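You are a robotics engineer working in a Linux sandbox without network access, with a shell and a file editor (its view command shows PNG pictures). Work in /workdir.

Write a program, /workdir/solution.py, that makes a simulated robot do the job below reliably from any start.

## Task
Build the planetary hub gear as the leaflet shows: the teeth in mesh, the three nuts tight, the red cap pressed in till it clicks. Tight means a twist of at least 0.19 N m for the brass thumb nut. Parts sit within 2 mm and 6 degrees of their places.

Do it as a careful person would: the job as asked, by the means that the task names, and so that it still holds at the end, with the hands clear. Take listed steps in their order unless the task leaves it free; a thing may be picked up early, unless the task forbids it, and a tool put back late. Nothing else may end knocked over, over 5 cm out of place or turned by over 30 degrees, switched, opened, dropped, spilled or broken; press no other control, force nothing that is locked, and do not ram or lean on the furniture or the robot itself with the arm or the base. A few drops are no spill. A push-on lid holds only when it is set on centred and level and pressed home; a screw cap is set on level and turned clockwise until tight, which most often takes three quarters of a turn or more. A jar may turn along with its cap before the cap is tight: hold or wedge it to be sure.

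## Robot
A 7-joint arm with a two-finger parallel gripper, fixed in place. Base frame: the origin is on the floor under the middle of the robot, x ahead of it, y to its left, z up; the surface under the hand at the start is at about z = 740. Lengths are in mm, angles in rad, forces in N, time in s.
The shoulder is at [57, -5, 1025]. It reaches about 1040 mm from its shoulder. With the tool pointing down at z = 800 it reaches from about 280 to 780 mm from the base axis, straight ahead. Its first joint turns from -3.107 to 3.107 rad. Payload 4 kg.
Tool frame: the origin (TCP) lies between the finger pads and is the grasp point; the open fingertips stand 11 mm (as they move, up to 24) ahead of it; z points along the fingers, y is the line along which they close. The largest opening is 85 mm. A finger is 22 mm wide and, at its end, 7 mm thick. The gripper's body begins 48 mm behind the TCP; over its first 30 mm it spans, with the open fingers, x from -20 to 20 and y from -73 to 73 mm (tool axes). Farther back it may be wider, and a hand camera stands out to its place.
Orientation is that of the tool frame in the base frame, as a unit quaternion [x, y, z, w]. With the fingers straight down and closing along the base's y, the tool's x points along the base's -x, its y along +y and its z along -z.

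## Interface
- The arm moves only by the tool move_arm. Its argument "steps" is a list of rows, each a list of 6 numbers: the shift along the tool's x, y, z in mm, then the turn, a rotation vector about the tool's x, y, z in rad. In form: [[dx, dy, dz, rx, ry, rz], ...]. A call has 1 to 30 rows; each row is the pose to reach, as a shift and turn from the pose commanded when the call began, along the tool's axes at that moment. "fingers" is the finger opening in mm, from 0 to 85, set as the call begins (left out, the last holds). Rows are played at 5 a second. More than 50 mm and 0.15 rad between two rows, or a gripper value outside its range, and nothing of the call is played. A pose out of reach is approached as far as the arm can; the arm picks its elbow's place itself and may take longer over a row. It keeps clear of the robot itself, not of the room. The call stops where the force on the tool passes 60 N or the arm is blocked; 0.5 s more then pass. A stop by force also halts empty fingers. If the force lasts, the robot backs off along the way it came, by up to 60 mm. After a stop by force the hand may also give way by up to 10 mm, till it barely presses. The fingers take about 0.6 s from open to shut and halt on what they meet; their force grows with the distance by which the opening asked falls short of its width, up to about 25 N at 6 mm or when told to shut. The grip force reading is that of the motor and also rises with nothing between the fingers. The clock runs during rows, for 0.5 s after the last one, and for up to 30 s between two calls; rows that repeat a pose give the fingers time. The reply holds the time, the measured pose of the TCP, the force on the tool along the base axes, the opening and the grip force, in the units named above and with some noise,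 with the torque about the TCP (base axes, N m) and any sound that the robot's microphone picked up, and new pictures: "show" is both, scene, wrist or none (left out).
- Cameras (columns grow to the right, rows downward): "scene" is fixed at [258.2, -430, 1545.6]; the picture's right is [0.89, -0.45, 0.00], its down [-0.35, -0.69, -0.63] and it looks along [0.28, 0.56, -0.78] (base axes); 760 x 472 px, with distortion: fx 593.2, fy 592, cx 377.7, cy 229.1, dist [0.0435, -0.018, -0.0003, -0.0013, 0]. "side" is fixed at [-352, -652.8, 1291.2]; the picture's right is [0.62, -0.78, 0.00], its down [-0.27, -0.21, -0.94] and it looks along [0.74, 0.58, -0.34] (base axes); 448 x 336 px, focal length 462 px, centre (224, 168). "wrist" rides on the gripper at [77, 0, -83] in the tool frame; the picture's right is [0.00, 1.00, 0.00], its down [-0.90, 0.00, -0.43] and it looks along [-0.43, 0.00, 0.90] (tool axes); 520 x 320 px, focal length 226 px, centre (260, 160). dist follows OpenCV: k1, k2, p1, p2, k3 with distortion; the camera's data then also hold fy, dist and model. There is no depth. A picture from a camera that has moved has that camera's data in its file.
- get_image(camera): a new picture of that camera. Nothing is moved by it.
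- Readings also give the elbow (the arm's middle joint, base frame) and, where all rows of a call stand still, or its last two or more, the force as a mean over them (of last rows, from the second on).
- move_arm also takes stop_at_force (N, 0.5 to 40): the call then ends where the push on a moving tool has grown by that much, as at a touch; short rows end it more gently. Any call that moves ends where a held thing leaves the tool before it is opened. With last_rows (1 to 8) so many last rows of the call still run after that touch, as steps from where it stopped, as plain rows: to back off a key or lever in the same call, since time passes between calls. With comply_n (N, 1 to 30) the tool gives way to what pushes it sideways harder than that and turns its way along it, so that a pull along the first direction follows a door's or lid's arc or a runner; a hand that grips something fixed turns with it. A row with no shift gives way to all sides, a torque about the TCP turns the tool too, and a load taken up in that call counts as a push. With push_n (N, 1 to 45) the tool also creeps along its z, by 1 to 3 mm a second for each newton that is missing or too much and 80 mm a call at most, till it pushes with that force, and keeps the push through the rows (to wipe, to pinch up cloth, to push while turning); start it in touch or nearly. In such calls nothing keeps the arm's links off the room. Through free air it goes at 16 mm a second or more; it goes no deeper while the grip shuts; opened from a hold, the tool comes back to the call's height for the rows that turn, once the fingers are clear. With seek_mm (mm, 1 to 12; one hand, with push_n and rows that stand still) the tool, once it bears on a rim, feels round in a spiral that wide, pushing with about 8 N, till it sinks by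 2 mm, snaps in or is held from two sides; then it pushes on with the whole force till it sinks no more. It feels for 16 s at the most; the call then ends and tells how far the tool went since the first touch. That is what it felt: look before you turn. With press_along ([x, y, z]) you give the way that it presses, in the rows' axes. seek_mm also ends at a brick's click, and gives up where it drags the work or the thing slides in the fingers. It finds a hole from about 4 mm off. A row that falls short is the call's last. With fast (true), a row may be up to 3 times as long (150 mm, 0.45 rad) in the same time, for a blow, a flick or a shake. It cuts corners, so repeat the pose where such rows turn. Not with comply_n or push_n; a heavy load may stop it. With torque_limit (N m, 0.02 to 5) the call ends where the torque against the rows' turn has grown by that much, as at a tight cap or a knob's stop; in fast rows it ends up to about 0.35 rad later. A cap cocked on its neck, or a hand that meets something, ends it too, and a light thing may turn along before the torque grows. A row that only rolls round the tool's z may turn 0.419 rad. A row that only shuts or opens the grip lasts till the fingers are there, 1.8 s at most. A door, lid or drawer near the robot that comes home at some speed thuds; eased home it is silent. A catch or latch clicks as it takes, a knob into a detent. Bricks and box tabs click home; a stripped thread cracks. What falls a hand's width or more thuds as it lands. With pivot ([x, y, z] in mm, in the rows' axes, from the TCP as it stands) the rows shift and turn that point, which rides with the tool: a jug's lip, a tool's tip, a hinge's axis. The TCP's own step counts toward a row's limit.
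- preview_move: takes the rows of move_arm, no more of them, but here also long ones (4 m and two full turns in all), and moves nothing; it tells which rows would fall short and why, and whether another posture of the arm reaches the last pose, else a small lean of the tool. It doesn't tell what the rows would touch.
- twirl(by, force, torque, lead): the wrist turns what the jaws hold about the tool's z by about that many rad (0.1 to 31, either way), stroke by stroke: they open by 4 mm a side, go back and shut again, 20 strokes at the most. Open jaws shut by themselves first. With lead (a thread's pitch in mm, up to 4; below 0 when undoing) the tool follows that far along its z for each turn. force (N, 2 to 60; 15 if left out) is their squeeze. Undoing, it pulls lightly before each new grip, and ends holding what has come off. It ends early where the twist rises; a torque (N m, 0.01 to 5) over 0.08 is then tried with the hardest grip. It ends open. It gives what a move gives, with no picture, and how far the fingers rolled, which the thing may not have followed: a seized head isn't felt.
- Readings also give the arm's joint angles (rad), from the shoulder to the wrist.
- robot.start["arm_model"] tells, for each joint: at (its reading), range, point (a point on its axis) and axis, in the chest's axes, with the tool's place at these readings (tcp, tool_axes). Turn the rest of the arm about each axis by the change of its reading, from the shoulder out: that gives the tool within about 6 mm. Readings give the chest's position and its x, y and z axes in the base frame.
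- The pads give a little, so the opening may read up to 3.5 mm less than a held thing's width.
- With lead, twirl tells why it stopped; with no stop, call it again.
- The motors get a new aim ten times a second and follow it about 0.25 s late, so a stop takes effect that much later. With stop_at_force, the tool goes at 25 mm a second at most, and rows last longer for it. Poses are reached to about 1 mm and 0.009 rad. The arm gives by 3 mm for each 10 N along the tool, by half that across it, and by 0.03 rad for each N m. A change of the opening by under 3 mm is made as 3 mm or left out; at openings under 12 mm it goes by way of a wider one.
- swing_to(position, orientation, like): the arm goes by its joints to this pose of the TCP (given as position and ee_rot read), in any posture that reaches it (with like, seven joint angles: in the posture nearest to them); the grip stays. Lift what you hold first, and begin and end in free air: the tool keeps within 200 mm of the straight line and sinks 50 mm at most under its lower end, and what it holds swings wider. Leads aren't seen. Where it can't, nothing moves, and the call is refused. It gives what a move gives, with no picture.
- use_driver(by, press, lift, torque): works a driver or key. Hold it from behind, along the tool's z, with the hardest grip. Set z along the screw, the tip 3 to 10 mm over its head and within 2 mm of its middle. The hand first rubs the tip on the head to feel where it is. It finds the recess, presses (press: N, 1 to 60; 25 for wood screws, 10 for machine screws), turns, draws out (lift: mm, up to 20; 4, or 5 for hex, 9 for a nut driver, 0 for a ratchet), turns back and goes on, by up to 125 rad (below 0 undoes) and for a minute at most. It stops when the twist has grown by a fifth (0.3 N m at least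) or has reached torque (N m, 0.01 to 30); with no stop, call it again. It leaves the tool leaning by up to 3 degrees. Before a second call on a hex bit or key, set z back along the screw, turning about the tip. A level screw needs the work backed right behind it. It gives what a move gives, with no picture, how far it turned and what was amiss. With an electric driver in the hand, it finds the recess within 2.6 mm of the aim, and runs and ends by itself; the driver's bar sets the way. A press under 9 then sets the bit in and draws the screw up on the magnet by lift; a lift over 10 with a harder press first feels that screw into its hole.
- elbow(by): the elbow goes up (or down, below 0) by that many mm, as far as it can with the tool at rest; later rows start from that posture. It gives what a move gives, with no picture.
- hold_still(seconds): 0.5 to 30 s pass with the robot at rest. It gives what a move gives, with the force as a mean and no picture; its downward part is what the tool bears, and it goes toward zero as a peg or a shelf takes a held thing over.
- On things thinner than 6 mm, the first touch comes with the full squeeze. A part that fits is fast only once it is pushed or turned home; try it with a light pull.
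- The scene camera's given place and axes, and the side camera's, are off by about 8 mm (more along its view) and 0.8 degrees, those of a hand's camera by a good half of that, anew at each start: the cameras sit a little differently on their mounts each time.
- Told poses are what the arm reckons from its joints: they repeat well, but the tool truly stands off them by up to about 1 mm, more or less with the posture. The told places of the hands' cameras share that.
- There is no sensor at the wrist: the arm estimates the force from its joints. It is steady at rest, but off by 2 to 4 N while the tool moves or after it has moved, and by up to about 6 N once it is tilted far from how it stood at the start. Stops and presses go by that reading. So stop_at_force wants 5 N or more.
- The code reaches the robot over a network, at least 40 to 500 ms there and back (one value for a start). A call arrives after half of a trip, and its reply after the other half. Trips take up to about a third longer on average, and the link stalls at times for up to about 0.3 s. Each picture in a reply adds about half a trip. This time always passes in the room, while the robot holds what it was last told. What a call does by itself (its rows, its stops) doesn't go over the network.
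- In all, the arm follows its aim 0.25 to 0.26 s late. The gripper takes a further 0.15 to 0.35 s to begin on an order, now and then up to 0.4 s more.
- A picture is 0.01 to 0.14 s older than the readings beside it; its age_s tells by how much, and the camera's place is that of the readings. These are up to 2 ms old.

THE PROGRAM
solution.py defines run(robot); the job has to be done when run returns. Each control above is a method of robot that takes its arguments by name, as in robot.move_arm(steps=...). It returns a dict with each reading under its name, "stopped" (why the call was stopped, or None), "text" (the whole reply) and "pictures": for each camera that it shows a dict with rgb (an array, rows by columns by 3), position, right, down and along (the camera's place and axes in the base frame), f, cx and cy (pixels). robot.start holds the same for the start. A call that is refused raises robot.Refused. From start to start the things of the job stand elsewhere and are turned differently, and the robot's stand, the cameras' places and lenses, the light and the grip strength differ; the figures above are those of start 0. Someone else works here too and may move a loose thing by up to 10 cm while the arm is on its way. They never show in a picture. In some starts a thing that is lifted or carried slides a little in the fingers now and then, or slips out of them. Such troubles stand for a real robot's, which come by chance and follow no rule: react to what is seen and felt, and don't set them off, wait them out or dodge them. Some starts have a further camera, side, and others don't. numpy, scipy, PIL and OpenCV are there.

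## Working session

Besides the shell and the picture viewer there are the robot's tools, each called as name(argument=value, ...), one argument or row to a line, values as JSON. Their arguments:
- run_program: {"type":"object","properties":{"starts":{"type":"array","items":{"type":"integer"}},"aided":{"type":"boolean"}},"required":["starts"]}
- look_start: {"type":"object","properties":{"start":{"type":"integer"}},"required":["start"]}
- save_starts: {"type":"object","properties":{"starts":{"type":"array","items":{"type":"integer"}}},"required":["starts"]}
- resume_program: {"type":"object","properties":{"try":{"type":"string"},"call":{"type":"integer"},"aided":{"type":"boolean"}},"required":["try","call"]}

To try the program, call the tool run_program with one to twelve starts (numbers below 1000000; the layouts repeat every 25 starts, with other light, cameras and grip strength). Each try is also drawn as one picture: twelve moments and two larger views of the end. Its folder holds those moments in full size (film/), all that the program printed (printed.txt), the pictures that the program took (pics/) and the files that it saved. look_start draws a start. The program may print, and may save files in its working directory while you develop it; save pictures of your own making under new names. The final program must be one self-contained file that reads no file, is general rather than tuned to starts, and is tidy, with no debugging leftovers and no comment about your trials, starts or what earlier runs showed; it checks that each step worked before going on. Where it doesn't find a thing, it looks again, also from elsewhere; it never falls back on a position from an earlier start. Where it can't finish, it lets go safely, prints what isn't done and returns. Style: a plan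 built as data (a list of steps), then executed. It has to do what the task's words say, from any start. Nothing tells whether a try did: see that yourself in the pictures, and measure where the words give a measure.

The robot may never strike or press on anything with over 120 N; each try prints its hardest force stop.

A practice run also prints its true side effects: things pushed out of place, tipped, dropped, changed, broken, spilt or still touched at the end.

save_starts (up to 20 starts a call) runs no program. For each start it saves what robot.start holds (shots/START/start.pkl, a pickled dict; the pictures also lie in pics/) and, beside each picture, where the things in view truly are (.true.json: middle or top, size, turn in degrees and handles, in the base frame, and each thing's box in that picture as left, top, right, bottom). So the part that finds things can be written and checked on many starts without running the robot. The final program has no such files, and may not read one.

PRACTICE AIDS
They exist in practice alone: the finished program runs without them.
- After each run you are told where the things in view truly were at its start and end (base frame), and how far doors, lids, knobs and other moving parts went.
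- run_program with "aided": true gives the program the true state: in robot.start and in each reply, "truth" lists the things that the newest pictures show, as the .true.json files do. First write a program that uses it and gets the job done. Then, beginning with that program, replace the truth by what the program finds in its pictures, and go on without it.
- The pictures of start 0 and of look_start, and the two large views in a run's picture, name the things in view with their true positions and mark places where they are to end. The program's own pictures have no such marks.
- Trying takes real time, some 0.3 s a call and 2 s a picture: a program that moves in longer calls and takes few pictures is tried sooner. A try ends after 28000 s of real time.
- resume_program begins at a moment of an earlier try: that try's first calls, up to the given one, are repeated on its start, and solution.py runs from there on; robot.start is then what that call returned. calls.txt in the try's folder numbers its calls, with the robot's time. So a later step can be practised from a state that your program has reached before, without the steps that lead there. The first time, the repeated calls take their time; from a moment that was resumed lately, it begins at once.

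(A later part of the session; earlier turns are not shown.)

run_program(
  starts=[20,21,22,23,24,181,183,185,187,189,191,193],
  aided=false,
)

```text
start 20: the program ran to its end; ended at 1189 s after 556 calls; force stops 0; side effects: none; picture: runs/031_start20/film.png
truly, at the start (base frame, mm): planet carrier middle [659.0, 27.0, 768.0], turned -72.0 degrees; black ring gear middle [715.0, 280.0, 749.0], turned -176.0 degrees; planet pin middle [409.0, 218.0, 766.0], turned -87.0 degrees; planet gear middle [770.0, -121.0, 752.0], turned -87.0 degrees; planet pin middle [411.0, 174.0, 766.0], turned -87.0 degrees; planet gear middle [624.0, -106.0, 752.0], turned 34.0 degrees; planet pin middle [414.0, 130.0, 766.0], turned -87.0 degrees; planet gear middle [631.0, -276.0, 752.0], turned 53.0 degrees; bronze thrust washer middle [513.0, -11.0, 756.0], turned -97.0 degrees; bronze thrust washer middle [508.0, -57.0, 756.0], turned -97.0 degrees; bronze thrust washer middle [503.0, -103.0, 756.0], turned -97.0 degrees; bronze thrust washer middle [497.0, -149.0, 756.0], turned -97.0 degrees; sun gear middle [616.0, -193.0, 752.0], turned -149.0 degrees; blue carrier cover middle [587.0, 462.0, 749.0], turned 177.0 degrees; brass thumb nut middle [794.0, -15.0, 751.0], turned 164.0 degrees; brass thumb nut middle [533.0, 176.0, 751.0], turned 75.0 degrees
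truly, at the end (base frame, mm): planet carrier middle [659.0, 27.0, 768.0], turned -72.0 degrees; black ring gear middle [658.0, 27.0, 761.0], turned 147.0 degrees; planet pin middle [691.0, 37.0, 765.0], turned -118.0 degrees; planet gear middle [633.0, 50.0, 769.0], turned -86.0 degrees; planet pin middle [634.0, 50.0, 765.0], turned -113.0 degrees; planet gear middle [691.0, 37.0, 769.0], turned 32.0 degrees; planet pin middle [651.0, -6.0, 765.0], turned -106.0 degrees; planet gear middle [651.0, -6.0, 769.0], turned 81.0 degrees; bronze thrust washer middle [634.0, 49.0, 756.0], turned -63.0 degrees; bronze thrust washer middle [691.0, 38.0, 756.0], turned -97.0 degrees; bronze thrust washer middle [651.0, -6.0, 756.0], turned -86.0 degrees; bronze thrust washer middle [659.0, 27.0, 756.0], turned -97.0 degrees; sun gear middle [659.0, 27.0, 769.0], turned -152.0 degrees; blue carrier cover middle [659.0, 27.0, 791.0], turned 168.0 degrees; brass thumb nut middle [623.0, 16.0, 799.0], turned 131.0 degrees; brass thumb nut middle [667.0, 63.0, 799.0], turned 27.0 degrees
While trying to lay the ring gear on the carrier: the fingers met something on the way to the ring
The hub gear is built.

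start 21: the program ran to its end; ended at 1165 s after 528 calls; force stops 0; side effects: none; picture: runs/031_start21/film.png
truly, at the start (base frame, mm): planet carrier middle [568.0, 210.0, 768.0], turned 77.0 degrees; black ring gear middle [815.0, 549.0, 749.0], turned 175.0 degrees; planet pin middle [568.0, 454.0, 766.0], turned -83.0 degrees; planet gear middle [777.0, 300.0, 752.0], turned 59.0 degrees; planet pin middle [573.0, 410.0, 766.0], turned -83.0 degrees; planet gear middle [668.0, 44.0, 752.0], turned 112.0 degrees; planet pin middle [579.0, 367.0, 766.0], turned -83.0 degrees; planet gear middle [712.0, -76.0, 752.0], turned 152.0 degrees; bronze thrust washer middle [594.0, 74.0, 756.0], turned -92.0 degrees; bronze thrust washer middle [593.0, 28.0, 756.0], turned -92.0 degrees; bronze thrust washer middle [591.0, -18.0, 756.0], turned -92.0 degrees; bronze thrust washer middle [590.0, -64.0, 756.0], turned -92.0 degrees; sun gear middle [455.0, 39.0, 752.0], turned 61.0 degrees; blue carrier cover middle [446.0, 547.0, 749.0], turned 78.0 degrees; brass thumb nut middle [774.0, 240.0, 751.0], turned 147.0 degrees; brass thumb nut middle [693.0, 292.0, 751.0], turned -97.0 degrees
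truly, at the end (base frame, mm): planet carrier middle [567.0, 210.0, 768.0], turned 77.0 degrees; black ring gear middle [567.0, 210.0, 761.0], turned 122.0 degrees; planet pin middle [590.0, 235.0, 765.0], turned -102.0 degrees; planet gear middle [535.0, 217.0, 769.0], turned 53.0 degrees; planet pin middle [535.0, 217.0, 765.0], turned -97.0 degrees; planet gear middle [578.0, 177.0, 769.0], turned 124.0 degrees; planet pin middle [578.0, 178.0, 765.0], turned -92.0 degrees; planet gear middle [590.0, 234.0, 769.0], turned 172.0 degrees; bronze thrust washer middle [534.0, 217.0, 756.0], turned -35.0 degrees; bronze thrust washer middle [567.0, 210.0, 756.0], turned -69.0 degrees; bronze thrust washer middle [577.0, 178.0, 756.0], turned -68.0 degrees; sun gear middle [568.0, 210.0, 769.0], turned 71.0 degrees; blue carrier cover middle [568.0, 210.0, 791.0], turned 78.0 degrees; brass thumb nut middle [604.0, 202.0, 799.0], turned 116.0 degrees; brass thumb nut middle [542.0, 183.0, 799.0], turned -130.0 degrees; brass thumb nut middle [556.0, 245.0, 799.0], turned -17.0 degrees
The hub gear is built.

start 22: the program ran to its end; ended at 1232 s after 553 calls; force stops 0; side effects: none; picture: runs/031_start22/film.png
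truly, at the start (base frame, mm): planet carrier middle [600.0, 337.0, 768.0], turned -90.0 degrees; black ring gear middle [700.0, 508.0, 749.0], turned -80.0 degrees; planet pin middle [416.0, 482.0, 766.0], turned -65.0 degrees; planet gear middle [374.0, 205.0, 752.0], turned -33.0 degrees; planet pin middle [435.0, 442.0, 766.0], turned -65.0 degrees; planet gear middle [594.0, 208.0, 752.0], turned -15.0 degrees; planet pin middle [454.0, 403.0, 766.0], turned -65.0 degrees; planet gear middle [452.0, 125.0, 752.0], turned -108.0 degrees; bronze thrust washer middle [525.0, 186.0, 756.0], turned -90.0 degrees; bronze thrust washer middle [525.0, 140.0, 756.0], turned -90.0 degrees; bronze thrust washer middle [525.0, 94.0, 756.0], turned -90.0 degrees; bronze thrust washer middle [525.0, 48.0, 756.0], turned -90.0 degrees; sun gear middle [888.0, 17.0, 752.0], turned 26.0 degrees; blue carrier cover middle [540.0, 668.0, 749.0], turned -30.0 degrees; brass thumb nut middle [663.0, -17.0, 751.0], turned -23.0 degrees; brass thumb nut middle [449.0, 283.0, 751.0], turned -132.0 degrees
truly, at the end (base frame, mm): planet carrier middle [600.0, 337.0, 768.0], turned -90.0 degrees; black ring gear middle [600.0, 336.0, 761.0], turned -96.0 degrees; planet pin middle [634.0, 337.0, 765.0], turned -120.0 degrees; planet gear middle [583.0, 308.0, 769.0], turned -40.0 degrees; planet pin middle [583.0, 366.0, 765.0], turned -85.0 degrees; planet gear middle [634.0, 337.0, 769.0], turned 8.0 degrees; planet pin middle [583.0, 308.0, 765.0], turned -43.0 degrees; planet gear middle [583.0, 366.0, 769.0], turned -88.0 degrees; bronze thrust washer middle [583.0, 308.0, 756.0], turned -102.0 degrees; bronze thrust washer middle [634.0, 336.0, 756.0], turned -22.0 degrees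; bronze thrust washer middle [600.0, 336.0, 756.0], turned -56.0 degrees; bronze thrust washer middle [583.0, 366.0, 756.0], turned -56.0 degrees; sun gear middle [600.0, 337.0, 769.0], turned 49.0 degrees; blue carrier cover middle [600.0, 337.0, 791.0], turned -90.0 degrees; brass thumb nut middle [618.0, 304.0, 799.0], turned -18.0 degrees; brass thumb nut middle [619.0, 369.0, 799.0], turned -160.0 degrees
While trying to lay the ring gear on the carrier: the fingers missed the ring
The hub gear is built.

start 23: the program ran to its end; ended at 1299 s after 545 calls; force stops 0; side effects: none; picture: runs/031_start23/film.png
truly, at the start (base frame, mm): planet carrier middle [591.0, 322.0, 768.0], turned -86.0 degrees; black ring gear middle [718.0, 511.0, 749.0], turned -73.0 degrees; planet pin middle [394.0, 408.0, 766.0], turned -90.0 degrees; planet gear middle [769.0, 304.0, 752.0], turned -142.0 degrees; planet pin middle [394.0, 364.0, 766.0], turned -90.0 degrees; planet gear middle [579.0, 447.0, 752.0], turned -179.0 degrees; planet pin middle [394.0, 320.0, 766.0], turned -90.0 degrees; planet gear middle [455.0, 261.0, 752.0], turned -92.0 degrees; bronze thrust washer middle [474.0, 177.0, 756.0], turned -71.0 degrees; bronze thrust washer middle [490.0, 134.0, 756.0], turned -71.0 degrees; bronze thrust washer middle [505.0, 90.0, 756.0], turned -71.0 degrees; bronze thrust washer middle [520.0, 47.0, 756.0], turned -71.0 degrees; sun gear middle [739.0, 46.0, 752.0], turned -82.0 degrees; blue carrier cover middle [602.0, 712.0, 749.0], turned 140.0 degrees; brass thumb nut middle [632.0, -21.0, 751.0], turned 54.0 degrees; brass thumb nut middle [775.0, 239.0, 751.0], turned -108.0 degrees
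truly, at the end (base frame, mm): planet carrier middle [589.0, 322.0, 768.0], turned -86.0 degrees; black ring gear middle [589.0, 322.0, 761.0], turned -139.0 degrees; planet pin middle [623.0, 324.0, 765.0], turned -106.0 degrees; planet gear middle [575.0, 292.0, 769.0], turned -121.0 degrees; planet pin middle [570.0, 350.0, 765.0], turned -102.0 degrees; planet gear middle [570.0, 350.0, 769.0], turned 167.0 degrees; planet pin middle [574.0, 292.0, 765.0], turned -91.0 degrees; planet gear middle [623.0, 324.0, 769.0], turned -96.0 degrees; bronze thrust washer middle [623.0, 324.0, 756.0], turned -60.0 degrees; bronze thrust washer middle [570.0, 350.0, 756.0], turned -60.0 degrees; bronze thrust washer middle [575.0, 291.0, 756.0], turned -103.0 degrees; bronze thrust washer middle [589.0, 322.0, 756.0], turned -61.0 degrees; sun gear middle [589.0, 322.0, 769.0], turned -49.0 degrees; blue carrier cover middle [589.0, 322.0, 791.0], turned 154.0 degrees; brass thumb nut middle [552.0, 319.0, 799.0], turned 59.0 degrees; brass thumb nut middle [610.0, 291.0, 799.0], turned -136.0 degrees
While trying to put the cover on: a move ended early (stopped in row 17: the held thing left the tool; the commanded pose is now the measured one)
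The hub gear is built.

start 24: the program ran to its end; ended at 1349 s after 597 calls; force stops 0; side effects: none; picture: runs/031_start24/film.png
truly, at the start (base frame, mm): planet carrier middle [594.0, 328.0, 768.0], turned -12.0 degrees; black ring gear middle [669.0, 599.0, 749.0], turned -9.0 degrees; planet pin middle [461.0, 529.0, 766.0], turned -89.0 degrees; planet gear middle [460.0, 339.0, 752.0], turned 97.0 degrees; planet pin middle [462.0, 485.0, 766.0], turned -89.0 degrees; planet gear middle [372.0, 196.0, 752.0], turned 105.0 degrees; planet pin middle [463.0, 441.0, 766.0], turned -89.0 degrees; planet gear middle [551.0, -32.0, 752.0], turned 6.0 degrees; bronze thrust washer middle [515.0, 197.0, 756.0], turned -83.0 degrees; bronze thrust washer middle [521.0, 151.0, 756.0], turned -83.0 degrees; bronze thrust washer middle [526.0, 106.0, 756.0], turned -83.0 degrees; bronze thrust washer middle [532.0, 60.0, 756.0], turned -83.0 degrees; sun gear middle [488.0, -33.0, 752.0], turned -5.0 degrees; blue carrier cover middle [377.0, 652.0, 749.0], turned 131.0 degrees; brass thumb nut middle [786.0, 1.0, 751.0], turned -154.0 degrees; brass thumb nut middle [760.0, 259.0, 751.0], turned -63.0 degrees
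truly, at the end (base frame, mm): planet carrier middle [593.0, 328.0, 768.0], turned -13.0 degrees; black ring gear middle [594.0, 329.0, 761.0], turned -6.0 degrees; planet pin middle [601.0, 362.0, 765.0], turned -108.0 degrees; planet gear middle [601.0, 362.0, 769.0], turned 95.0 degrees; planet pin middle [561.0, 319.0, 765.0], turned 2.0 degrees; planet gear middle [561.0, 319.0, 769.0], turned 95.0 degrees; planet pin middle [618.0, 306.0, 765.0], turned -103.0 degrees; planet gear middle [619.0, 306.0, 769.0], turned 48.0 degrees; bronze thrust washer middle [561.0, 319.0, 756.0], turned -49.0 degrees; bronze thrust washer middle [618.0, 305.0, 756.0], turned -60.0 degrees; bronze thrust washer middle [593.0, 328.0, 756.0], turned -61.0 degrees; bronze thrust washer middle [601.0, 362.0, 756.0], turned -103.0 degrees; sun gear middle [594.0, 329.0, 769.0], turned 55.0 degrees; blue carrier cover middle [593.0, 328.0, 791.0], turned 107.0 degrees; brass thumb nut middle [566.0, 354.0, 799.0], turned -143.0 degrees; brass thumb nut middle [585.0, 292.0, 799.0], turned -80.0 degrees
While trying to stand pin 2 in its hole: a move ended early (stopped in row 4: the held thing left the tool; the commanded pose is now the measured one)
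While trying to mesh the sun with the planets: the sun slipped in the fingers
While trying to put the cover on: a move ended early (stopped in row 4: the held thing left the tool; the commanded pose is now the measured one)
The hub gear is built.

start 181: the program ran to its end; ended at 1328 s after 515 calls; force stops 0; side effects: none; picture: runs/031_start181/film.png
truly, at the start (base frame, mm): planet carrier middle [612.0, 189.0, 768.0], turned -85.0 degrees; black ring gear middle [677.0, 357.0, 749.0], turned 102.0 degrees; planet pin middle [485.0, 318.0, 766.0], turned -113.0 degrees; planet gear middle [746.0, 12.0, 752.0], turned -38.0 degrees; planet pin middle [468.0, 278.0, 766.0], turned -113.0 degrees; planet gear middle [581.0, -187.0, 752.0], turned 123.0 degrees; planet pin middle [451.0, 237.0, 766.0], turned -113.0 degrees; planet gear middle [386.0, 165.0, 752.0], turned 11.0 degrees; bronze thrust washer middle [476.0, 50.0, 756.0], turned -84.0 degrees; bronze thrust washer middle [480.0, 4.0, 756.0], turned -84.0 degrees; bronze thrust washer middle [485.0, -42.0, 756.0], turned -84.0 degrees; bronze thrust washer middle [489.0, -88.0, 756.0], turned -84.0 degrees; sun gear middle [695.0, -110.0, 752.0], turned -32.0 degrees; blue carrier cover middle [571.0, 650.0, 749.0], turned 103.0 degrees; brass thumb nut middle [720.0, 240.0, 751.0], turned 180.0 degrees; brass thumb nut middle [663.0, 36.0, 751.0], turned -77.0 degrees
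truly, at the end (base frame, mm): planet carrier middle [612.0, 189.0, 768.0], turned -86.0 degrees; black ring gear middle [611.0, 190.0, 761.0], turned 75.0 degrees; planet pin middle [597.0, 158.0, 765.0], turned -140.0 degrees; planet gear middle [592.0, 217.0, 769.0], turned -145.0 degrees; planet pin middle [593.0, 217.0, 765.0], turned -125.0 degrees; planet gear middle [645.0, 191.0, 769.0], turned 168.0 degrees; planet pin middle [645.0, 191.0, 765.0], turned -122.0 degrees; planet gear middle [597.0, 159.0, 769.0], turned -2.0 degrees; bronze thrust washer middle [593.0, 217.0, 756.0], turned -80.0 degrees; bronze thrust washer middle [645.0, 192.0, 756.0], turned -62.0 degrees; bronze thrust washer middle [612.0, 189.0, 756.0], turned -61.0 degrees; bronze thrust washer middle [597.0, 158.0, 756.0], turned -95.0 degrees; sun gear middle [612.0, 189.0, 769.0], turned 11.0 degrees; blue carrier cover middle [612.0, 189.0, 791.0], turned 34.0 degrees; brass thumb nut middle [575.0, 186.0, 799.0], turned 118.0 degrees; brass thumb nut middle [628.0, 222.0, 799.0], turned -87.0 degrees
The hub gear is built.

start 183: the program ran to its end; ended at 1207 s after 524 calls; force stops 0; side effects: none; picture: runs/031_start183/film.png
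truly, at the start (base frame, mm): planet carrier middle [582.0, 243.0, 768.0], turned -92.0 degrees; black ring gear middle [677.0, 430.0, 749.0], turned 1.0 degrees; planet pin middle [406.0, 408.0, 766.0], turned -57.0 degrees; planet gear middle [649.0, -69.0, 752.0], turned 155.0 degrees; planet pin middle [430.0, 371.0, 766.0], turned -57.0 degrees; planet gear middle [652.0, 41.0, 752.0], turned -148.0 degrees; planet pin middle [453.0, 334.0, 766.0], turned -57.0 degrees; planet gear middle [777.0, 25.0, 752.0], turned -171.0 degrees; bronze thrust washer middle [572.0, 121.0, 756.0], turned -103.0 degrees; bronze thrust washer middle [562.0, 76.0, 756.0], turned -103.0 degrees; bronze thrust washer middle [552.0, 31.0, 756.0], turned -103.0 degrees; bronze thrust washer middle [541.0, -14.0, 756.0], turned -103.0 degrees; sun gear middle [650.0, -182.0, 752.0], turned -10.0 degrees; blue carrier cover middle [404.0, 519.0, 749.0], turned -73.0 degrees; brass thumb nut middle [745.0, 205.0, 751.0], turned -161.0 degrees; brass thumb nut middle [441.0, 232.0, 751.0], turned -36.0 degrees
truly, at the end (base frame, mm): planet carrier middle [581.0, 243.0, 768.0], turned -93.0 degrees; black ring gear middle [581.0, 244.0, 761.0], turned 135.0 degrees; planet pin middle [615.0, 242.0, 765.0], turned -84.0 degrees; planet gear middle [614.0, 242.0, 769.0], turned 180.0 degrees; planet pin middle [566.0, 273.0, 765.0], turned -82.0 degrees; planet gear middle [565.0, 273.0, 769.0], turned -134.0 degrees; planet pin middle [563.0, 215.0, 765.0], turned -77.0 degrees; planet gear middle [563.0, 215.0, 769.0], turned -132.0 degrees; bronze thrust washer middle [581.0, 243.0, 756.0], turned -69.0 degrees; bronze thrust washer middle [614.0, 241.0, 756.0], turned -23.0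 degrees; bronze thrust washer middle [566.0, 273.0, 756.0], turned -57.0 degrees; bronze thrust washer middle [562.0, 215.0, 756.0], turned -103.0 degrees; sun gear middle [581.0, 243.0, 769.0], turned 39.0 degrees; blue carrier cover middle [581.0, 243.0, 791.0], turned -93.0 degrees; brass thumb nut middle [598.0, 210.0, 799.0], turned 131.0 degrees; brass thumb nut middle [601.0, 274.0, 799.0], turned -68.0 degrees
The hub gear is built.

start 185: the program ran to its end; ended at 1265 s after 537 calls; force stops 0; side effects: none; picture: runs/031_start185/film.png
truly, at the start (base frame, mm): planet carrier middle [591.0, 172.0, 768.0], turned 180.0 degrees; black ring gear middle [687.0, 434.0, 749.0], turned 165.0 degrees; planet pin middle [471.0, 382.0, 766.0], turned -82.0 degrees; planet gear middle [551.0, -207.0, 752.0], turned -34.0 degrees; planet pin middle [477.0, 338.0, 766.0], turned -82.0 degrees; planet gear middle [866.0, -128.0, 752.0], turned -63.0 degrees; planet pin middle [484.0, 295.0, 766.0], turned -82.0 degrees; planet gear middle [628.0, 13.0, 752.0], turned 5.0 degrees; bronze thrust washer middle [499.0, 30.0, 756.0], turned -80.0 degrees; bronze thrust washer middle [507.0, -15.0, 756.0], turned -80.0 degrees; bronze thrust washer middle [515.0, -61.0, 756.0], turned -80.0 degrees; bronze thrust washer middle [524.0, -106.0, 756.0], turned -80.0 degrees; sun gear middle [652.0, -133.0, 752.0], turned -129.0 degrees; blue carrier cover middle [516.0, 590.0, 749.0], turned 142.0 degrees; brass thumb nut middle [354.0, -81.0, 751.0], turned 65.0 degrees; brass thumb nut middle [717.0, 308.0, 751.0], turned 90.0 degrees
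truly, at the end (base frame, mm): planet carrier middle [591.0, 173.0, 768.0], turned 179.0 degrees; black ring gear middle [591.0, 172.0, 761.0], turned 158.0 degrees; planet pin middle [620.0, 189.0, 765.0], turned -102.0 degrees; planet gear middle [621.0, 189.0, 769.0], turned 16.0 degrees; planet pin middle [562.0, 190.0, 765.0], turned -98.0 degrees; planet gear middle [591.0, 139.0, 769.0], turned -55.0 degrees; planet pin middle [590.0, 139.0, 765.0], turned -104.0 degrees; planet gear middle [562.0, 190.0, 769.0], turned 18.0 degrees; bronze thrust washer middle [590.0, 139.0, 756.0], turned -80.0 degrees; bronze thrust washer middle [620.0, 189.0, 756.0], turned -82.0 degrees; bronze thrust washer middle [591.0, 172.0, 756.0], turned -68.0 degrees; bronze thrust washer middle [562.0, 190.0, 756.0], turned -57.0 degrees; sun gear middle [591.0, 173.0, 769.0], turned -106.0 degrees; blue carrier cover middle [591.0, 173.0, 791.0], turned 59.0 degrees; brass thumb nut middle [623.0, 154.0, 799.0], turned 61.0 degrees; brass thumb nut middle [559.0, 155.0, 799.0], turned 55.0 degrees
The hub gear is built.

start 187: the program ran to its end; ended at 1219 s after 569 calls; force stops 0; side effects: none; picture: runs/031_start187/film.png
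truly, at the start (base frame, mm): planet carrier middle [465.0, 318.0, 768.0], turned 21.0 degrees; black ring gear middle [721.0, 413.0, 749.0], turned -5.0 degrees; planet pin middle [564.0, 545.0, 766.0], turned -78.0 degrees; planet gear middle [656.0, 27.0, 752.0], turned -91.0 degrees; planet pin middle [573.0, 502.0, 766.0], turned -78.0 degrees; planet gear middle [691.0, -35.0, 752.0], turned -19.0 degrees; planet pin middle [582.0, 459.0, 766.0], turned -78.0 degrees; planet gear middle [627.0, 134.0, 752.0], turned 31.0 degrees; bronze thrust washer middle [507.0, 169.0, 756.0], turned -91.0 degrees; bronze thrust washer middle [506.0, 123.0, 756.0], turned -91.0 degrees; bronze thrust washer middle [506.0, 77.0, 756.0], turned -91.0 degrees; bronze thrust washer middle [505.0, 31.0, 756.0], turned -91.0 degrees; sun gear middle [711.0, 170.0, 752.0], turned -133.0 degrees; blue carrier cover middle [544.0, 709.0, 749.0], turned 49.0 degrees; brass thumb nut middle [835.0, 10.0, 751.0], turned 118.0 degrees; brass thumb nut middle [672.0, 252.0, 751.0], turned 107.0 degrees
truly, at the end (base frame, mm): planet carrier middle [464.0, 318.0, 768.0], turned 21.0 degrees; black ring gear middle [465.0, 319.0, 761.0], turned 41.0 degrees; planet pin middle [453.0, 350.0, 765.0], turned -81.0 degrees; planet gear middle [498.0, 313.0, 769.0], turned -47.0 degrees; planet pin middle [443.0, 292.0, 765.0], turned -88.0 degrees; planet gear middle [443.0, 293.0, 769.0], turned 24.0 degrees; planet pin middle [498.0, 313.0, 765.0], turned -132.0 degrees; planet gear middle [453.0, 350.0, 769.0], turned 72.0 degrees; sun gear middle [464.0, 318.0, 769.0], turned -112.0 degrees; blue carrier cover middle [465.0, 319.0, 791.0], turned 20.0 degrees; brass thumb nut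 middle [488.0, 347.0, 799.0], turned 128.0 degrees; brass thumb nut middle [477.0, 284.0, 799.0], turned 89.0 degrees; brass thumb nut middle [428.0, 324.0, 799.0], turned 25.0 degrees; red hub cap middle [465.0, 319.0, 803.0], turned -41.0 degrees; washer board middle [506.0, 100.0, 747.0], turned -91.0 degrees; pin block middle [573.0, 502.0, 749.0], turned -78.0 degrees
The hub gear is built.

start 189: the program ran to its end; ended at 1274 s after 514 calls; force stops 0; side effects: none; picture: runs/031_start189/film.png
truly, at the start (base frame, mm): planet carrier middle [474.0, 314.0, 768.0], turned -77.0 degrees; black ring gear middle [698.0, 385.0, 749.0], turned 110.0 degrees; planet pin middle [464.0, 565.0, 766.0], turned -66.0 degrees; planet gear middle [453.0, 159.0, 752.0], turned -28.0 degrees; planet pin middle [482.0, 524.0, 766.0], turned -66.0 degrees; planet gear middle [670.0, 117.0, 752.0], turned 139.0 degrees; planet pin middle [500.0, 484.0, 766.0], turned -66.0 degrees; planet gear middle [599.0, 107.0, 752.0], turned -107.0 degrees; bronze thrust washer middle [525.0, 186.0, 756.0], turned -90.0 degrees; bronze thrust washer middle [525.0, 140.0, 756.0], turned -90.0 degrees; bronze thrust washer middle [525.0, 94.0, 756.0], turned -90.0 degrees; bronze thrust washer middle [525.0, 48.0, 756.0], turned -90.0 degrees; sun gear middle [788.0, -64.0, 752.0], turned -13.0 degrees; blue carrier cover middle [652.0, 574.0, 749.0], turned 153.0 degrees; brass thumb nut middle [713.0, -18.0, 751.0], turned -24.0 degrees; brass thumb nut middle [558.0, -43.0, 751.0], turned 146.0 degrees
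truly, at the end (base frame, mm): planet carrier middle [473.0, 314.0, 768.0], turned -78.0 degrees; black ring gear middle [473.0, 315.0, 761.0], turned 141.0 degrees; planet pin middle [506.0, 322.0, 765.0], turned -87.0 degrees; planet gear middle [463.0, 283.0, 769.0], turned -23.0 degrees; planet pin middle [450.0, 340.0, 765.0], turned -72.0 degrees; planet gear middle [450.0, 340.0, 769.0], turned 169.0 degrees; planet pin middle [463.0, 283.0, 765.0], turned -80.0 degrees; planet gear middle [506.0, 322.0, 769.0], turned -95.0 degrees; bronze thrust washer middle [463.0, 283.0, 756.0], turned -91.0 degrees; bronze thrust washer middle [450.0, 340.0, 756.0], turned -44.0 degrees; bronze thrust washer middle [473.0, 314.0, 756.0], turned -75.0 degrees; bronze thrust washer middle [506.0, 322.0, 756.0], turned -59.0 degrees; sun gear middle [473.0, 315.0, 769.0], turned 26.0 degrees; blue carrier cover middle [474.0, 315.0, 791.0], turned 162.0 degrees; brass thumb nut middle [484.0, 350.0, 799.0], turned -21.0 degrees; brass thumb nut middle [498.0, 287.0, 799.0], turned 152.0 degrees
The hub gear is built.

start 191: the program ran to its end; ended at 1766 s after 869 calls; force stops 0; side effects: none; picture: runs/031_start191/film.png
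truly, at the start (base frame, mm): planet carrier middle [543.0, 114.0, 768.0], turned -162.0 degrees; black ring gear middle [444.0, 450.0, 749.0], turned 9.0 degrees; planet pin middle [628.0, 370.0, 766.0], turned -106.0 degrees; planet gear middle [720.0, 37.0, 752.0], turned -16.0 degrees; planet pin middle [616.0, 327.0, 766.0], turned -106.0 degrees; planet gear middle [489.0, -154.0, 752.0], turned 65.0 degrees; planet pin middle [604.0, 285.0, 766.0], turned -106.0 degrees; planet gear middle [642.0, -190.0, 752.0], turned -2.0 degrees; bronze thrust washer middle [575.0, -14.0, 756.0], turned -90.0 degrees; bronze thrust washer middle [575.0, -60.0, 756.0], turned -90.0 degrees; bronze thrust washer middle [575.0, -106.0, 756.0], turned -90.0 degrees; bronze thrust washer middle [575.0, -152.0, 756.0], turned -90.0 degrees; sun gear middle [875.0, -200.0, 752.0], turned -97.0 degrees; blue carrier cover middle [774.0, 433.0, 749.0], turned -15.0 degrees; brass thumb nut middle [790.0, 18.0, 751.0], turned -104.0 degrees; brass thumb nut middle [780.0, -233.0, 751.0], turned -22.0 degrees
truly, at the end (base frame, mm): planet carrier middle [543.0, 113.0, 768.0], turned -162.0 degrees; black ring gear middle [543.0, 113.0, 761.0], turned -27.0 degrees; planet pin middle [554.0, 82.0, 765.0], turned -129.0 degrees; planet gear middle [510.0, 120.0, 769.0], turned -5.0 degrees; planet pin middle [510.0, 121.0, 765.0], turned -148.0 degrees; planet gear middle [566.0, 139.0, 769.0], turned 90.0 degrees; planet pin middle [566.0, 139.0, 765.0], turned -108.0 degrees; planet gear middle [554.0, 81.0, 769.0], turned 18.0 degrees; bronze thrust washer middle [510.0, 121.0, 756.0], turned -35.0 degrees; bronze thrust washer middle [566.0, 139.0, 756.0], turned -114.0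 degrees; bronze thrust washer middle [543.0, 114.0, 756.0], turned -80.0 degrees; bronze thrust washer middle [554.0, 82.0, 756.0], turned -80.0 degrees; sun gear middle [543.0, 114.0, 769.0], turned -64.0 degrees; blue carrier cover middle [544.0, 114.0, 791.0], turned -42.0 degrees; brass thumb nut middle [532.0, 149.0, 799.0], turned -115.0 degrees; brass thumb nut middle [579.0, 106.0, 799.0], turned -21.0 degrees
While looking for a nut: the leaflet is in the way
While looking for a nut: the leaflet is in the way
While trying to start nut 2 on its stud: no nut was found
While looking for a nut: the leaflet is in the way
While looking for a nut: the leaflet is in the way
The hub gear is built.

start 193: the program ran to its end; ended at 1382 s after 555 calls; force stops 0; side effects: none; picture: runs/031_start193/film.png
truly, at the start (base frame, mm): planet carrier middle [690.0, 292.0, 768.0], turned 98.0 degrees; black ring gear middle [657.0, 450.0, 749.0], turned -90.0 degrees; planet pin middle [484.0, 428.0, 766.0], turned -109.0 degrees; planet gear middle [535.0, -158.0, 752.0], turned 60.0 degrees; planet pin middle [469.0, 386.0, 766.0], turned -109.0 degrees; planet gear middle [605.0, 170.0, 752.0], turned 91.0 degrees; planet pin middle [455.0, 345.0, 766.0], turned -109.0 degrees; planet gear middle [727.0, -113.0, 752.0], turned -140.0 degrees; bronze thrust washer middle [525.0, 218.0, 756.0], turned -86.0 degrees; bronze thrust washer middle [528.0, 172.0, 756.0], turned -86.0 degrees; bronze thrust washer middle [531.0, 126.0, 756.0], turned -86.0 degrees; bronze thrust washer middle [534.0, 80.0, 756.0], turned -86.0 degrees; sun gear middle [382.0, 137.0, 752.0], turned 166.0 degrees; blue carrier cover middle [799.0, 584.0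, 749.0], turned 98.0 degrees; brass thumb nut middle [457.0, -21.0, 751.0], turned -18.0 degrees; brass thumb nut middle [606.0, -20.0, 751.0], turned -175.0 degrees
truly, at the end (base frame, mm): planet carrier middle [665.0, 280.0, 768.0], turned 100.0 degrees; black ring gear middle [665.0, 279.0, 761.0], turned -29.0 degrees; planet gear middle [676.0, 312.0, 769.0], turned 91.0 degrees; planet gear middle [687.0, 254.0, 769.0], turned 92.0 degrees; planet pin middle [676.0, 312.0, 765.0], turned -122.0 degrees; planet gear middle [632.0, 274.0, 769.0], turned -99.0 degrees; sun gear middle [665.0, 280.0, 769.0], turned -168.0 degrees; blue carrier cover middle [665.0, 280.0, 791.0], turned 101.0 degrees; brass thumb nut middle [652.0, 245.0, 799.0], turned -24.0 degrees; brass thumb nut middle [701.0, 286.0, 799.0], turned 178.0 degrees; brass thumb nut middle [641.0, 308.0, 799.0], turned -109.0 degrees; red hub cap middle [665.0, 280.0, 803.0], turned -109.0 degrees; washer board middle [530.0, 149.0, 747.0], turned -86.0 degrees; pin block middle [469.0, 386.0, 749.0], turned -109.0 degrees; hub gear leaflet middle [891.0, 271.0, 873.0], turned -88.0 degrees
While trying to lay the ring gear on the carrier: the fingers missed the ring
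The hub gear is built.
```

```bash
cd /workdir; ls runs/031_start191 runs/031_start191/film | head -40; for s in 20 21 22 23 24 181 183 185 187 189 191 193; do echo "== $s"; cat runs/031_start$s/printed.txt | cut -c1-200; done
```

```text
runs/031_start191:
calls.txt
film
film.png
pics
printed.txt
solution.py

runs/031_start191/film:
00_0s.png
01_57s.png
02_113s.png
03_174s.png
04_268s.png
05_412s.png
06_629s.png
07_827s.png
08_1022s.png
09_1194s.png
10_1472s.png
11_1766s.png
== 20
While trying to lay the ring gear on the carrier: the fingers met something on the way to the ring
The hub gear is built.
== 21
The hub gear is built.
== 22
While trying to lay the ring gear on the carrier: the fingers missed the ring
The hub gear is built.
== 23
While trying to put the cover on: a move ended early (stopped in row 17: the held thing left the tool; the commanded pose is now the measured one)
The hub gear is built.
== 24
While trying to stand pin 2 in its hole: a move ended early (stopped in row 4: the held thing left the tool; the commanded pose is now the measured one)
While trying to mesh the sun with the planets: the sun slipped in the fingers
While trying to put the cover on: a move ended early (stopped in row 4: the held thing left the tool; the commanded pose is now the measured one)
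The hub gear is built.
== 181
The hub gear is built.
== 183
The hub gear is built.
== 185
The hub gear is built.
== 187
The hub gear is built.
== 189
The hub gear is built.
== 191
While looking for a nut: the leaflet is in the way
While looking for a nut: the leaflet is in the way
While trying to start nut 2 on its stud: no nut was found
While looking for a nut: the leaflet is in the way
While looking for a nut: the leaflet is in the way
The hub gear is built.
== 193
While trying to lay the ring gear on the carrier: the fingers missed the ring
The hub gear is built.
```

View /workdir/runs/031_start191/film.png

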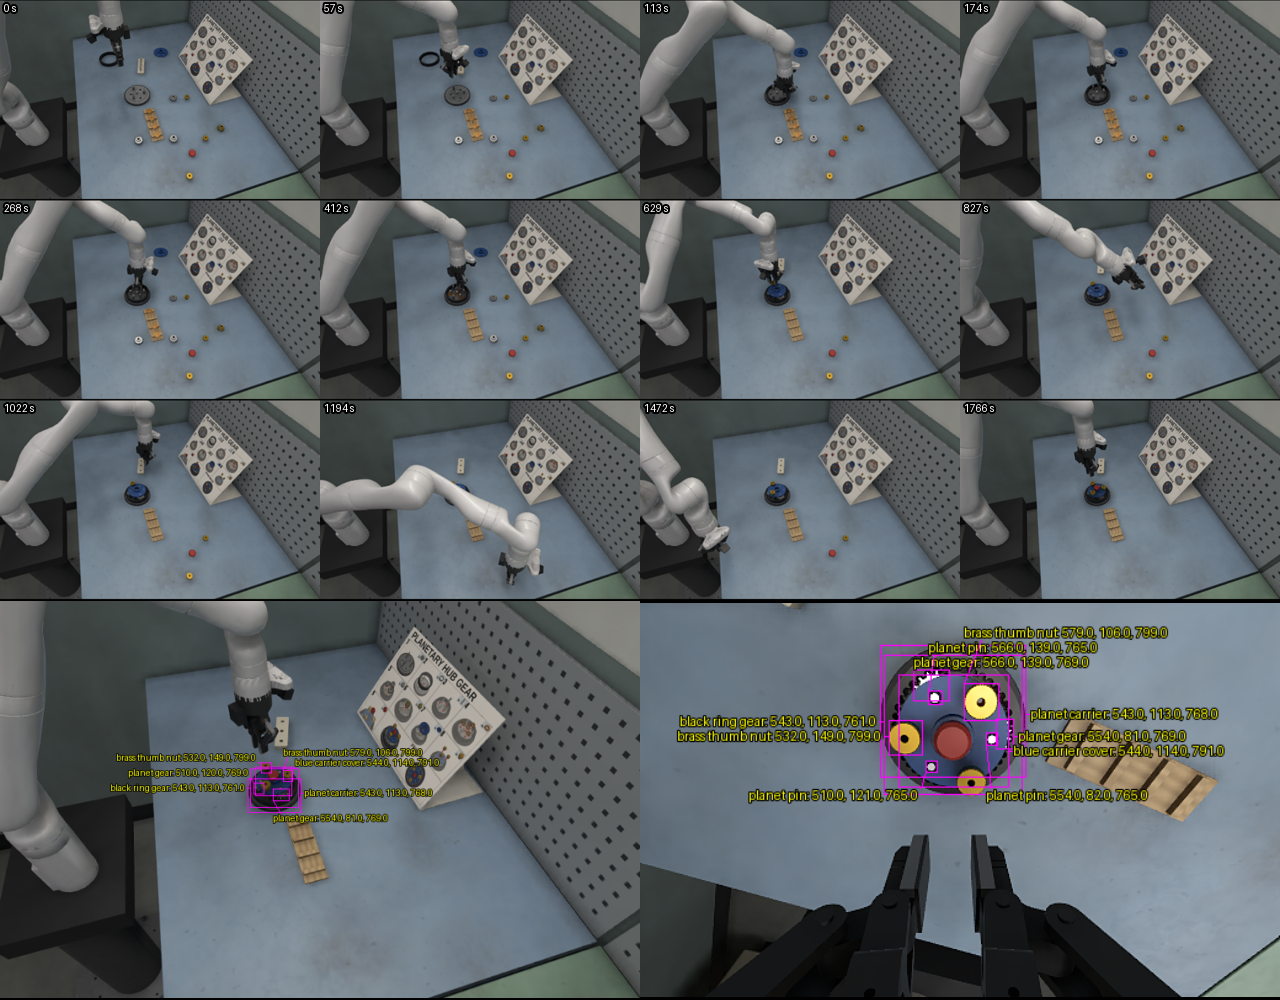

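```bash
cd /workdir && python3 - <<'E'
from PIL import Image, ImageDraw
S=[20,21,22,23,24,181,183,185,187,189,191,193]
M=Image.new('RGB',(4*400,3*300))
for i,s in enumerate(S):
    im=Image.open(f'runs/031_start{s}/film.png').convert('RGB')
    c=im.crop((760,600,1160,900))
    ImageDraw.Draw(c).text((4,4),str(s),fill=(255,255,255))
    M.paste(c,((i%4)*400,(i//4)*300))
M.save('tmp/ends031.png')
E
ls runs/031_start191/pics | wc -l; ls runs/031_start191/pics | sed -n 1,6p; head -5 runs/031_start191/calls.txt
```

```text
506
000_scene.json
000_scene.png
000_side.json
000_side.png
000_wrist.json
000_wrist.png
1 1.3 s move_arm
2 2.7 s move_arm
3 11.1 s swing_to
4 11.9 s move_arm
5 12.7 s move_arm
```

View /workdir/tmp/ends031.png

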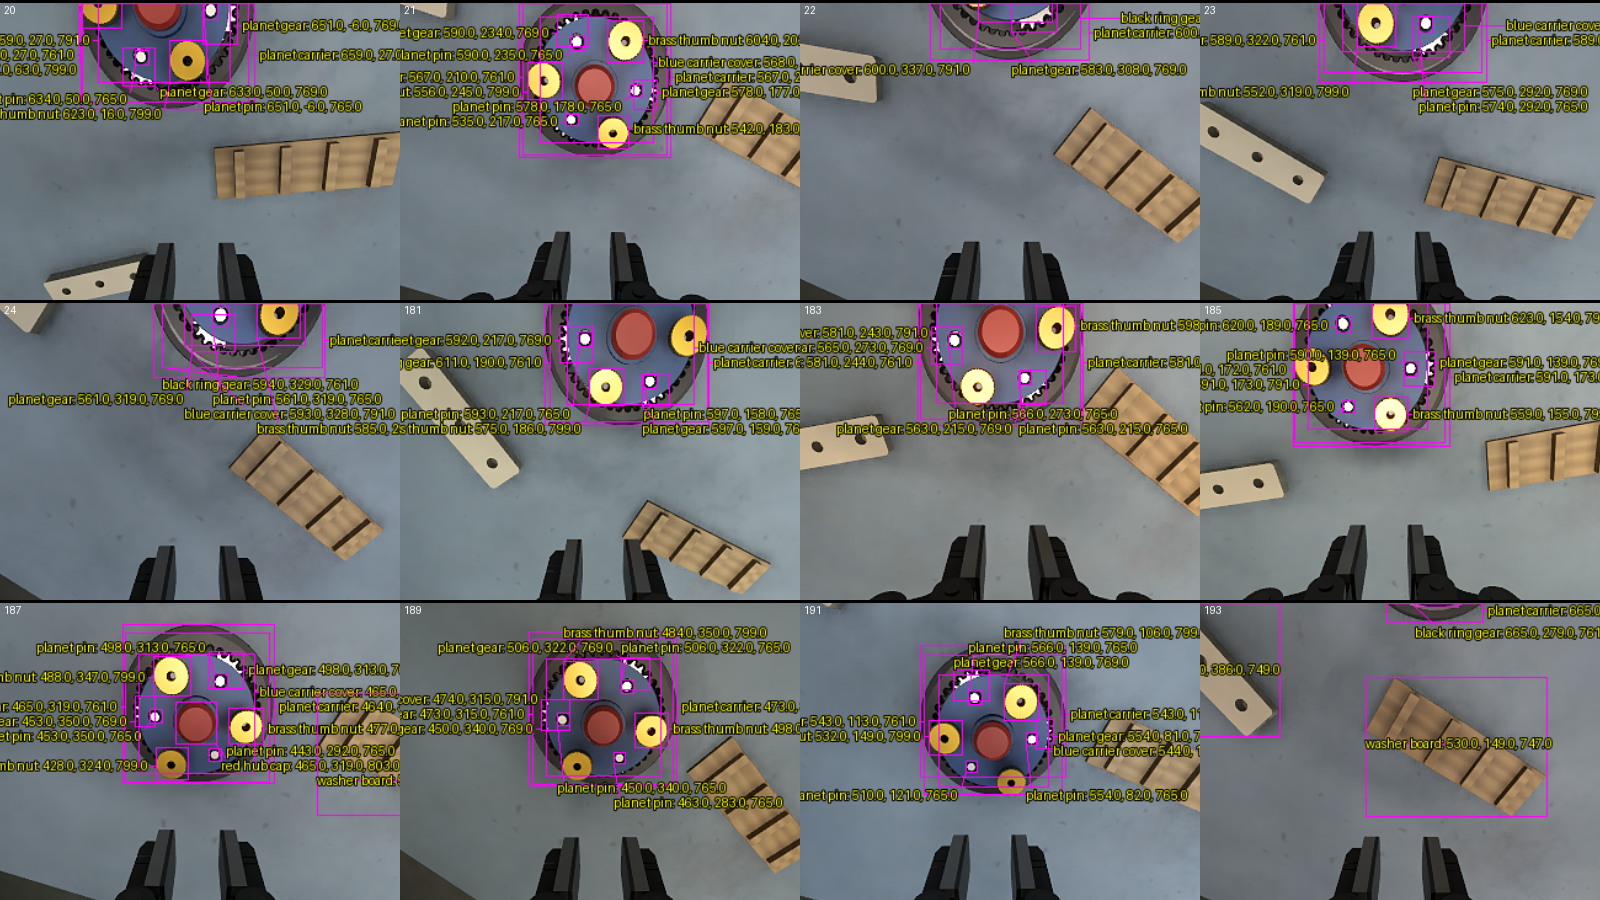

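```bash
cd /workdir && cat src/e_scene.py
```

```text
# ---------------------------------------------------------------- the bench

CELL = 5.0
XS, YS = np.arange(150.0, 1100, CELL), np.arange(-450.0, 900, CELL)
CELLS = np.stack(np.meshgrid(XS, YS, indexing="ij"), -1)


def read_cells(layer, xy):
    return map_coordinates(np.float32(layer), np.moveaxis((xy - CELLS[0, 0]) / CELL, -1, 0), order=1)


class Scene:
    """What is known of the bench and of the things on it."""

    def __init__(self):
        self.floor, self.hue = 740.0, np.zeros(2)
        self.bare, self.usable = np.zeros((2, *CELLS.shape[:2]), bool)
        self.leaflet = np.zeros((0, 4))
        self.things, self.stands, self.rack_angle = [], [], np.pi / 2
        self.carrier, self.built = None, []

    def seat(self, name, index=0):
        """Where the axis of a part belongs."""
        if name in ("pin", "washer", "planet") and index < 3:
            return HOLES[index].centre(self.carrier)
        return STUDS[index].centre(self.carrier) if name == "nut" else self.carrier[:2].copy()

    def build_solids(self):
        if self.carrier is None:
            return []
        solids = CARRIER.solids(self.carrier[:2], 0)
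        solids += [(*stud.centre(self.carrier), *size) for stud in STUDS for size in ((PILLAR_R, PILLAR_Z), (3, STUD_Z))]
        for name, index in self.built:
            if name == "ring":
                solids += [(x, y, 6, top) for x, y, top in circle(self.carrier, RING_WALL_R, RING.seat + RING.height, 40)]
            else:
                solids += KINDS[name].solids(self.seat(name, index), KINDS[name].seat)
        return solids

    def build_top(self):
        return max(top for *_, top in self.build_solids())

    def solids(self, without=None):
        """Upright cylinders (x, y, radius, top) for the build, the stands and the loose parts."""
        loose = [solid for thing in self.things if thing is not without for solid in thing.solids()]
        return np.reshape(self.build_solids() + self.stands + loose, (-1, 4)) + self.floor * np.array([0, 0, 0, 1])

    def obstacles(self, without=None, over=0.0):
        """The leaflet, and the solids that stand out over a height."""
        solids = self.solids(without)
        return np.vstack([self.leaflet, solids[solids[:, 3] > self.floor + over + 3]])

    def room(self, xy):
        """How far it is from some points to anything but bare bench."""
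        return read_cells(CELL * distance_transform_edt(self.bare), xy)

    def bench_top(self):
        """The cells that lie well inside the outline of the bare bench."""
        outlines = cv2.findContours(np.uint8(self.bare), cv2.RETR_EXTERNAL, cv2.CHAIN_APPROX_SIMPLE)[0]
        inside = cv2.fillConvexPoly(np.zeros(self.bare.shape, np.uint8), cv2.convexHull(max(outlines, key=cv2.contourArea)), 1)
        return cv2.erode(inside, np.ones((9, 9)), borderValue=0) > 0

    def mark(self, xy, radius, bare):
        self.bare[norm(CELLS - xy) < radius] = bare

    def easy_spots(self):
        spots = CELLS[::4, ::4].reshape(-1, 2)
        return spots[abs(norm(spots - SHOULDER[:2]) - 510) < 125]

    def detour(self, start, end, radius):
        """The point by way of which a part is carried over the most bare bench."""
        vias = np.vstack([(start + end) / 2, self.easy_spots()])
        shares, costs = np.linspace(0, 1, 30)[:, None, None], 0
        for point in (start, end):
            crowded = np.clip(1 - (self.room(point + shares * (vias - point)) - radius) / 30, 0, 1).mean(0)
            costs = costs + norm(vias - point) * (1 + 3 * crowded)
        return vias[costs.argmin()]

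    def map_bench(self, views):
        """Notes where the bench is bare, where the leaflet stands, and where the hand can get at things."""
        self.hue = bench_colour(views)
        bare, leaflet = np.zeros((2, *CELLS.shape[:2]), bool)
        for view in views:
            layers = colour_layers(view, self.hue)
            paper = leaflet_mask(view, layers, self.floor)
            plain = cv2.erode(layers["bench"] * view.open * (1 - paper), np.ones((3, 3)))
            plain, paper = view.from_above([plain, paper], self.floor, XS, YS)
            bare |= plain > 0.5
            leaflet |= paper > 0.5
        leaflet &= ~bare
        hidden = np.maximum.accumulate(leaflet, 0)
        behind = np.cumsum(hidden, 0) * CELL
        columns = np.dstack([CELLS, np.full_like(behind, 15), self.floor + np.minimum(3 * behind + 45, 300)])
        self.bare, self.leaflet = bare, columns[::4, ::4][(leaflet & (behind < 140))[::4, ::4]]
        self.usable = (CELL * distance_transform_edt(~hidden) > 15) & (norm(CELLS - SHOULDER[:2]) < 1000)

    def take_stock(self, views, names, sought=None):
        """Notes the upright loose parts that the views show, and their stands. In doubt a part is the one sought or the sun."""
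        earlier = [t for t in self.things if t.laid_out]
        self.things = [t for t in self.things if t.score == CERTAIN]
        for view in views:
            for score, name, xy in spot_parts(view, self.hue, self.floor, names):
                if not read_cells(self.usable, xy[None]):
                    continue
                score += 0.7 * (name in (sought, "sun") and score > 1.5)
                laid_out = KINDS[name].rest > 0 or not sought or any(t.name == name and norm(t.xy - xy) < 12 for t in earlier)
                rivals = [t for t in self.things if norm(t.xy - xy) < max(20, KINDS[name].radius / 2)]
                if not rivals or score > max(t.score for t in rivals):
                    self.things = [t for t in self.things if t not in rivals]
                    self.things.append(Thing(name, xy, KINDS[name].rest, score, laid_out))
        washers, pins = ([t.xy for t in self.things if t.name == name and t.laid_out] for name in ("washer", "pin"))
        pairs = [complex(*(a - b)) ** 2 for a in washers for b in washers if abs(norm(a - b) - WASHER_PITCH) < 5]
        if pairs:
            self.rack_angle = np.angle(sum(pairs)) / 2
        self.stands += [(*xy, RACK_WIDTH / 2, RACK_HEIGHT) for xy in washers]
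        self.stands += [(*xy, PIN_PITCH / 2, BLOCK_HEIGHT) for xy in pins]
        self.things = [t for t in self.things if t.kind.rest or t.score == CERTAIN
                       or all(norm(t.xy - stand[:2]) > stand[2] + 6 for stand in self.stands)]
        trace("stock", *[f"{t.name}{t.score:.1f}@{t.xy[0]:.0f},{t.xy[1]:.0f}" for t in self.things])

    def hide_build(self, views):
        for view in views if self.carrier is not None else []:
            view.hide_cylinder(self.carrier, CARRIER.radius - 4, self.floor, self.floor + RING.seat + RING.height)
            view.hide_cylinder(self.carrier, COVER.radius + 4, self.floor, self.build_top() + self.floor)

    def hide_look_alikes(self, views, name):
        """Takes the parts that are accounted for and could pass for the one sought out of some views."""
        known = [(t.kind, t.xy, t.base) for t in self.things if t.laid_out and t.kind.colour == KINDS[name].colour]
        known += [(KINDS[name], self.seat(name, index), KINDS[name].seat) for built, index in self.built if built == name]
        for view, (kind, xy, base) in product(views, known):
            for radius, low, high in kind.profile:
                view.hide_cylinder(xy, radius + 2.5, self.floor + base + low, self.floor + base + high)

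    def strays(self, views, name):
        """Places where a part may have fallen: where its colour shows unexplained, and on the build and the stands."""
        colours = [colour_layers(view, self.hue)[KINDS[name].colour] for view in views]
        self.hide_look_alikes(views, name)
        shown, coloured = np.sum([view.from_above([view.open, view.open * colour], self.floor + 5, XS, YS)
                                  for view, colour in zip(views, colours)], 0)
        share = coloured / (shown + 0.5)
        for x, y, radius, _ in self.stands + [solid for t in self.things if t.laid_out for solid in t.solids()]:
            share[norm(CELLS - (x, y)) < radius + 5] = 0
        share = cv2.GaussianBlur(share * self.bench_top() * self.usable, (0, 0), 1.2)
        peaks = (share == cv2.dilate(share, np.ones((13, 13)))) & (share > 0.08)
        trace("strays", *[f"{s:.2f}@{x:.0f},{y:.0f}" for (x, y), s in zip(CELLS[peaks], share[peaks])])
        places = sorted(zip(share[peaks], CELLS[peaks]), key=lambda place: -place[0])[:4] + [(0.05, self.carrier[:2])]
        for stand in self.stands:
            if all(norm(xy - stand[:2]) > 60 for _, xy in places):
                places.append((0.0, np.array(stand[:2])))
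        return [Thing(name, xy, 0.0, score, axis=None) for score, xy in places]
```

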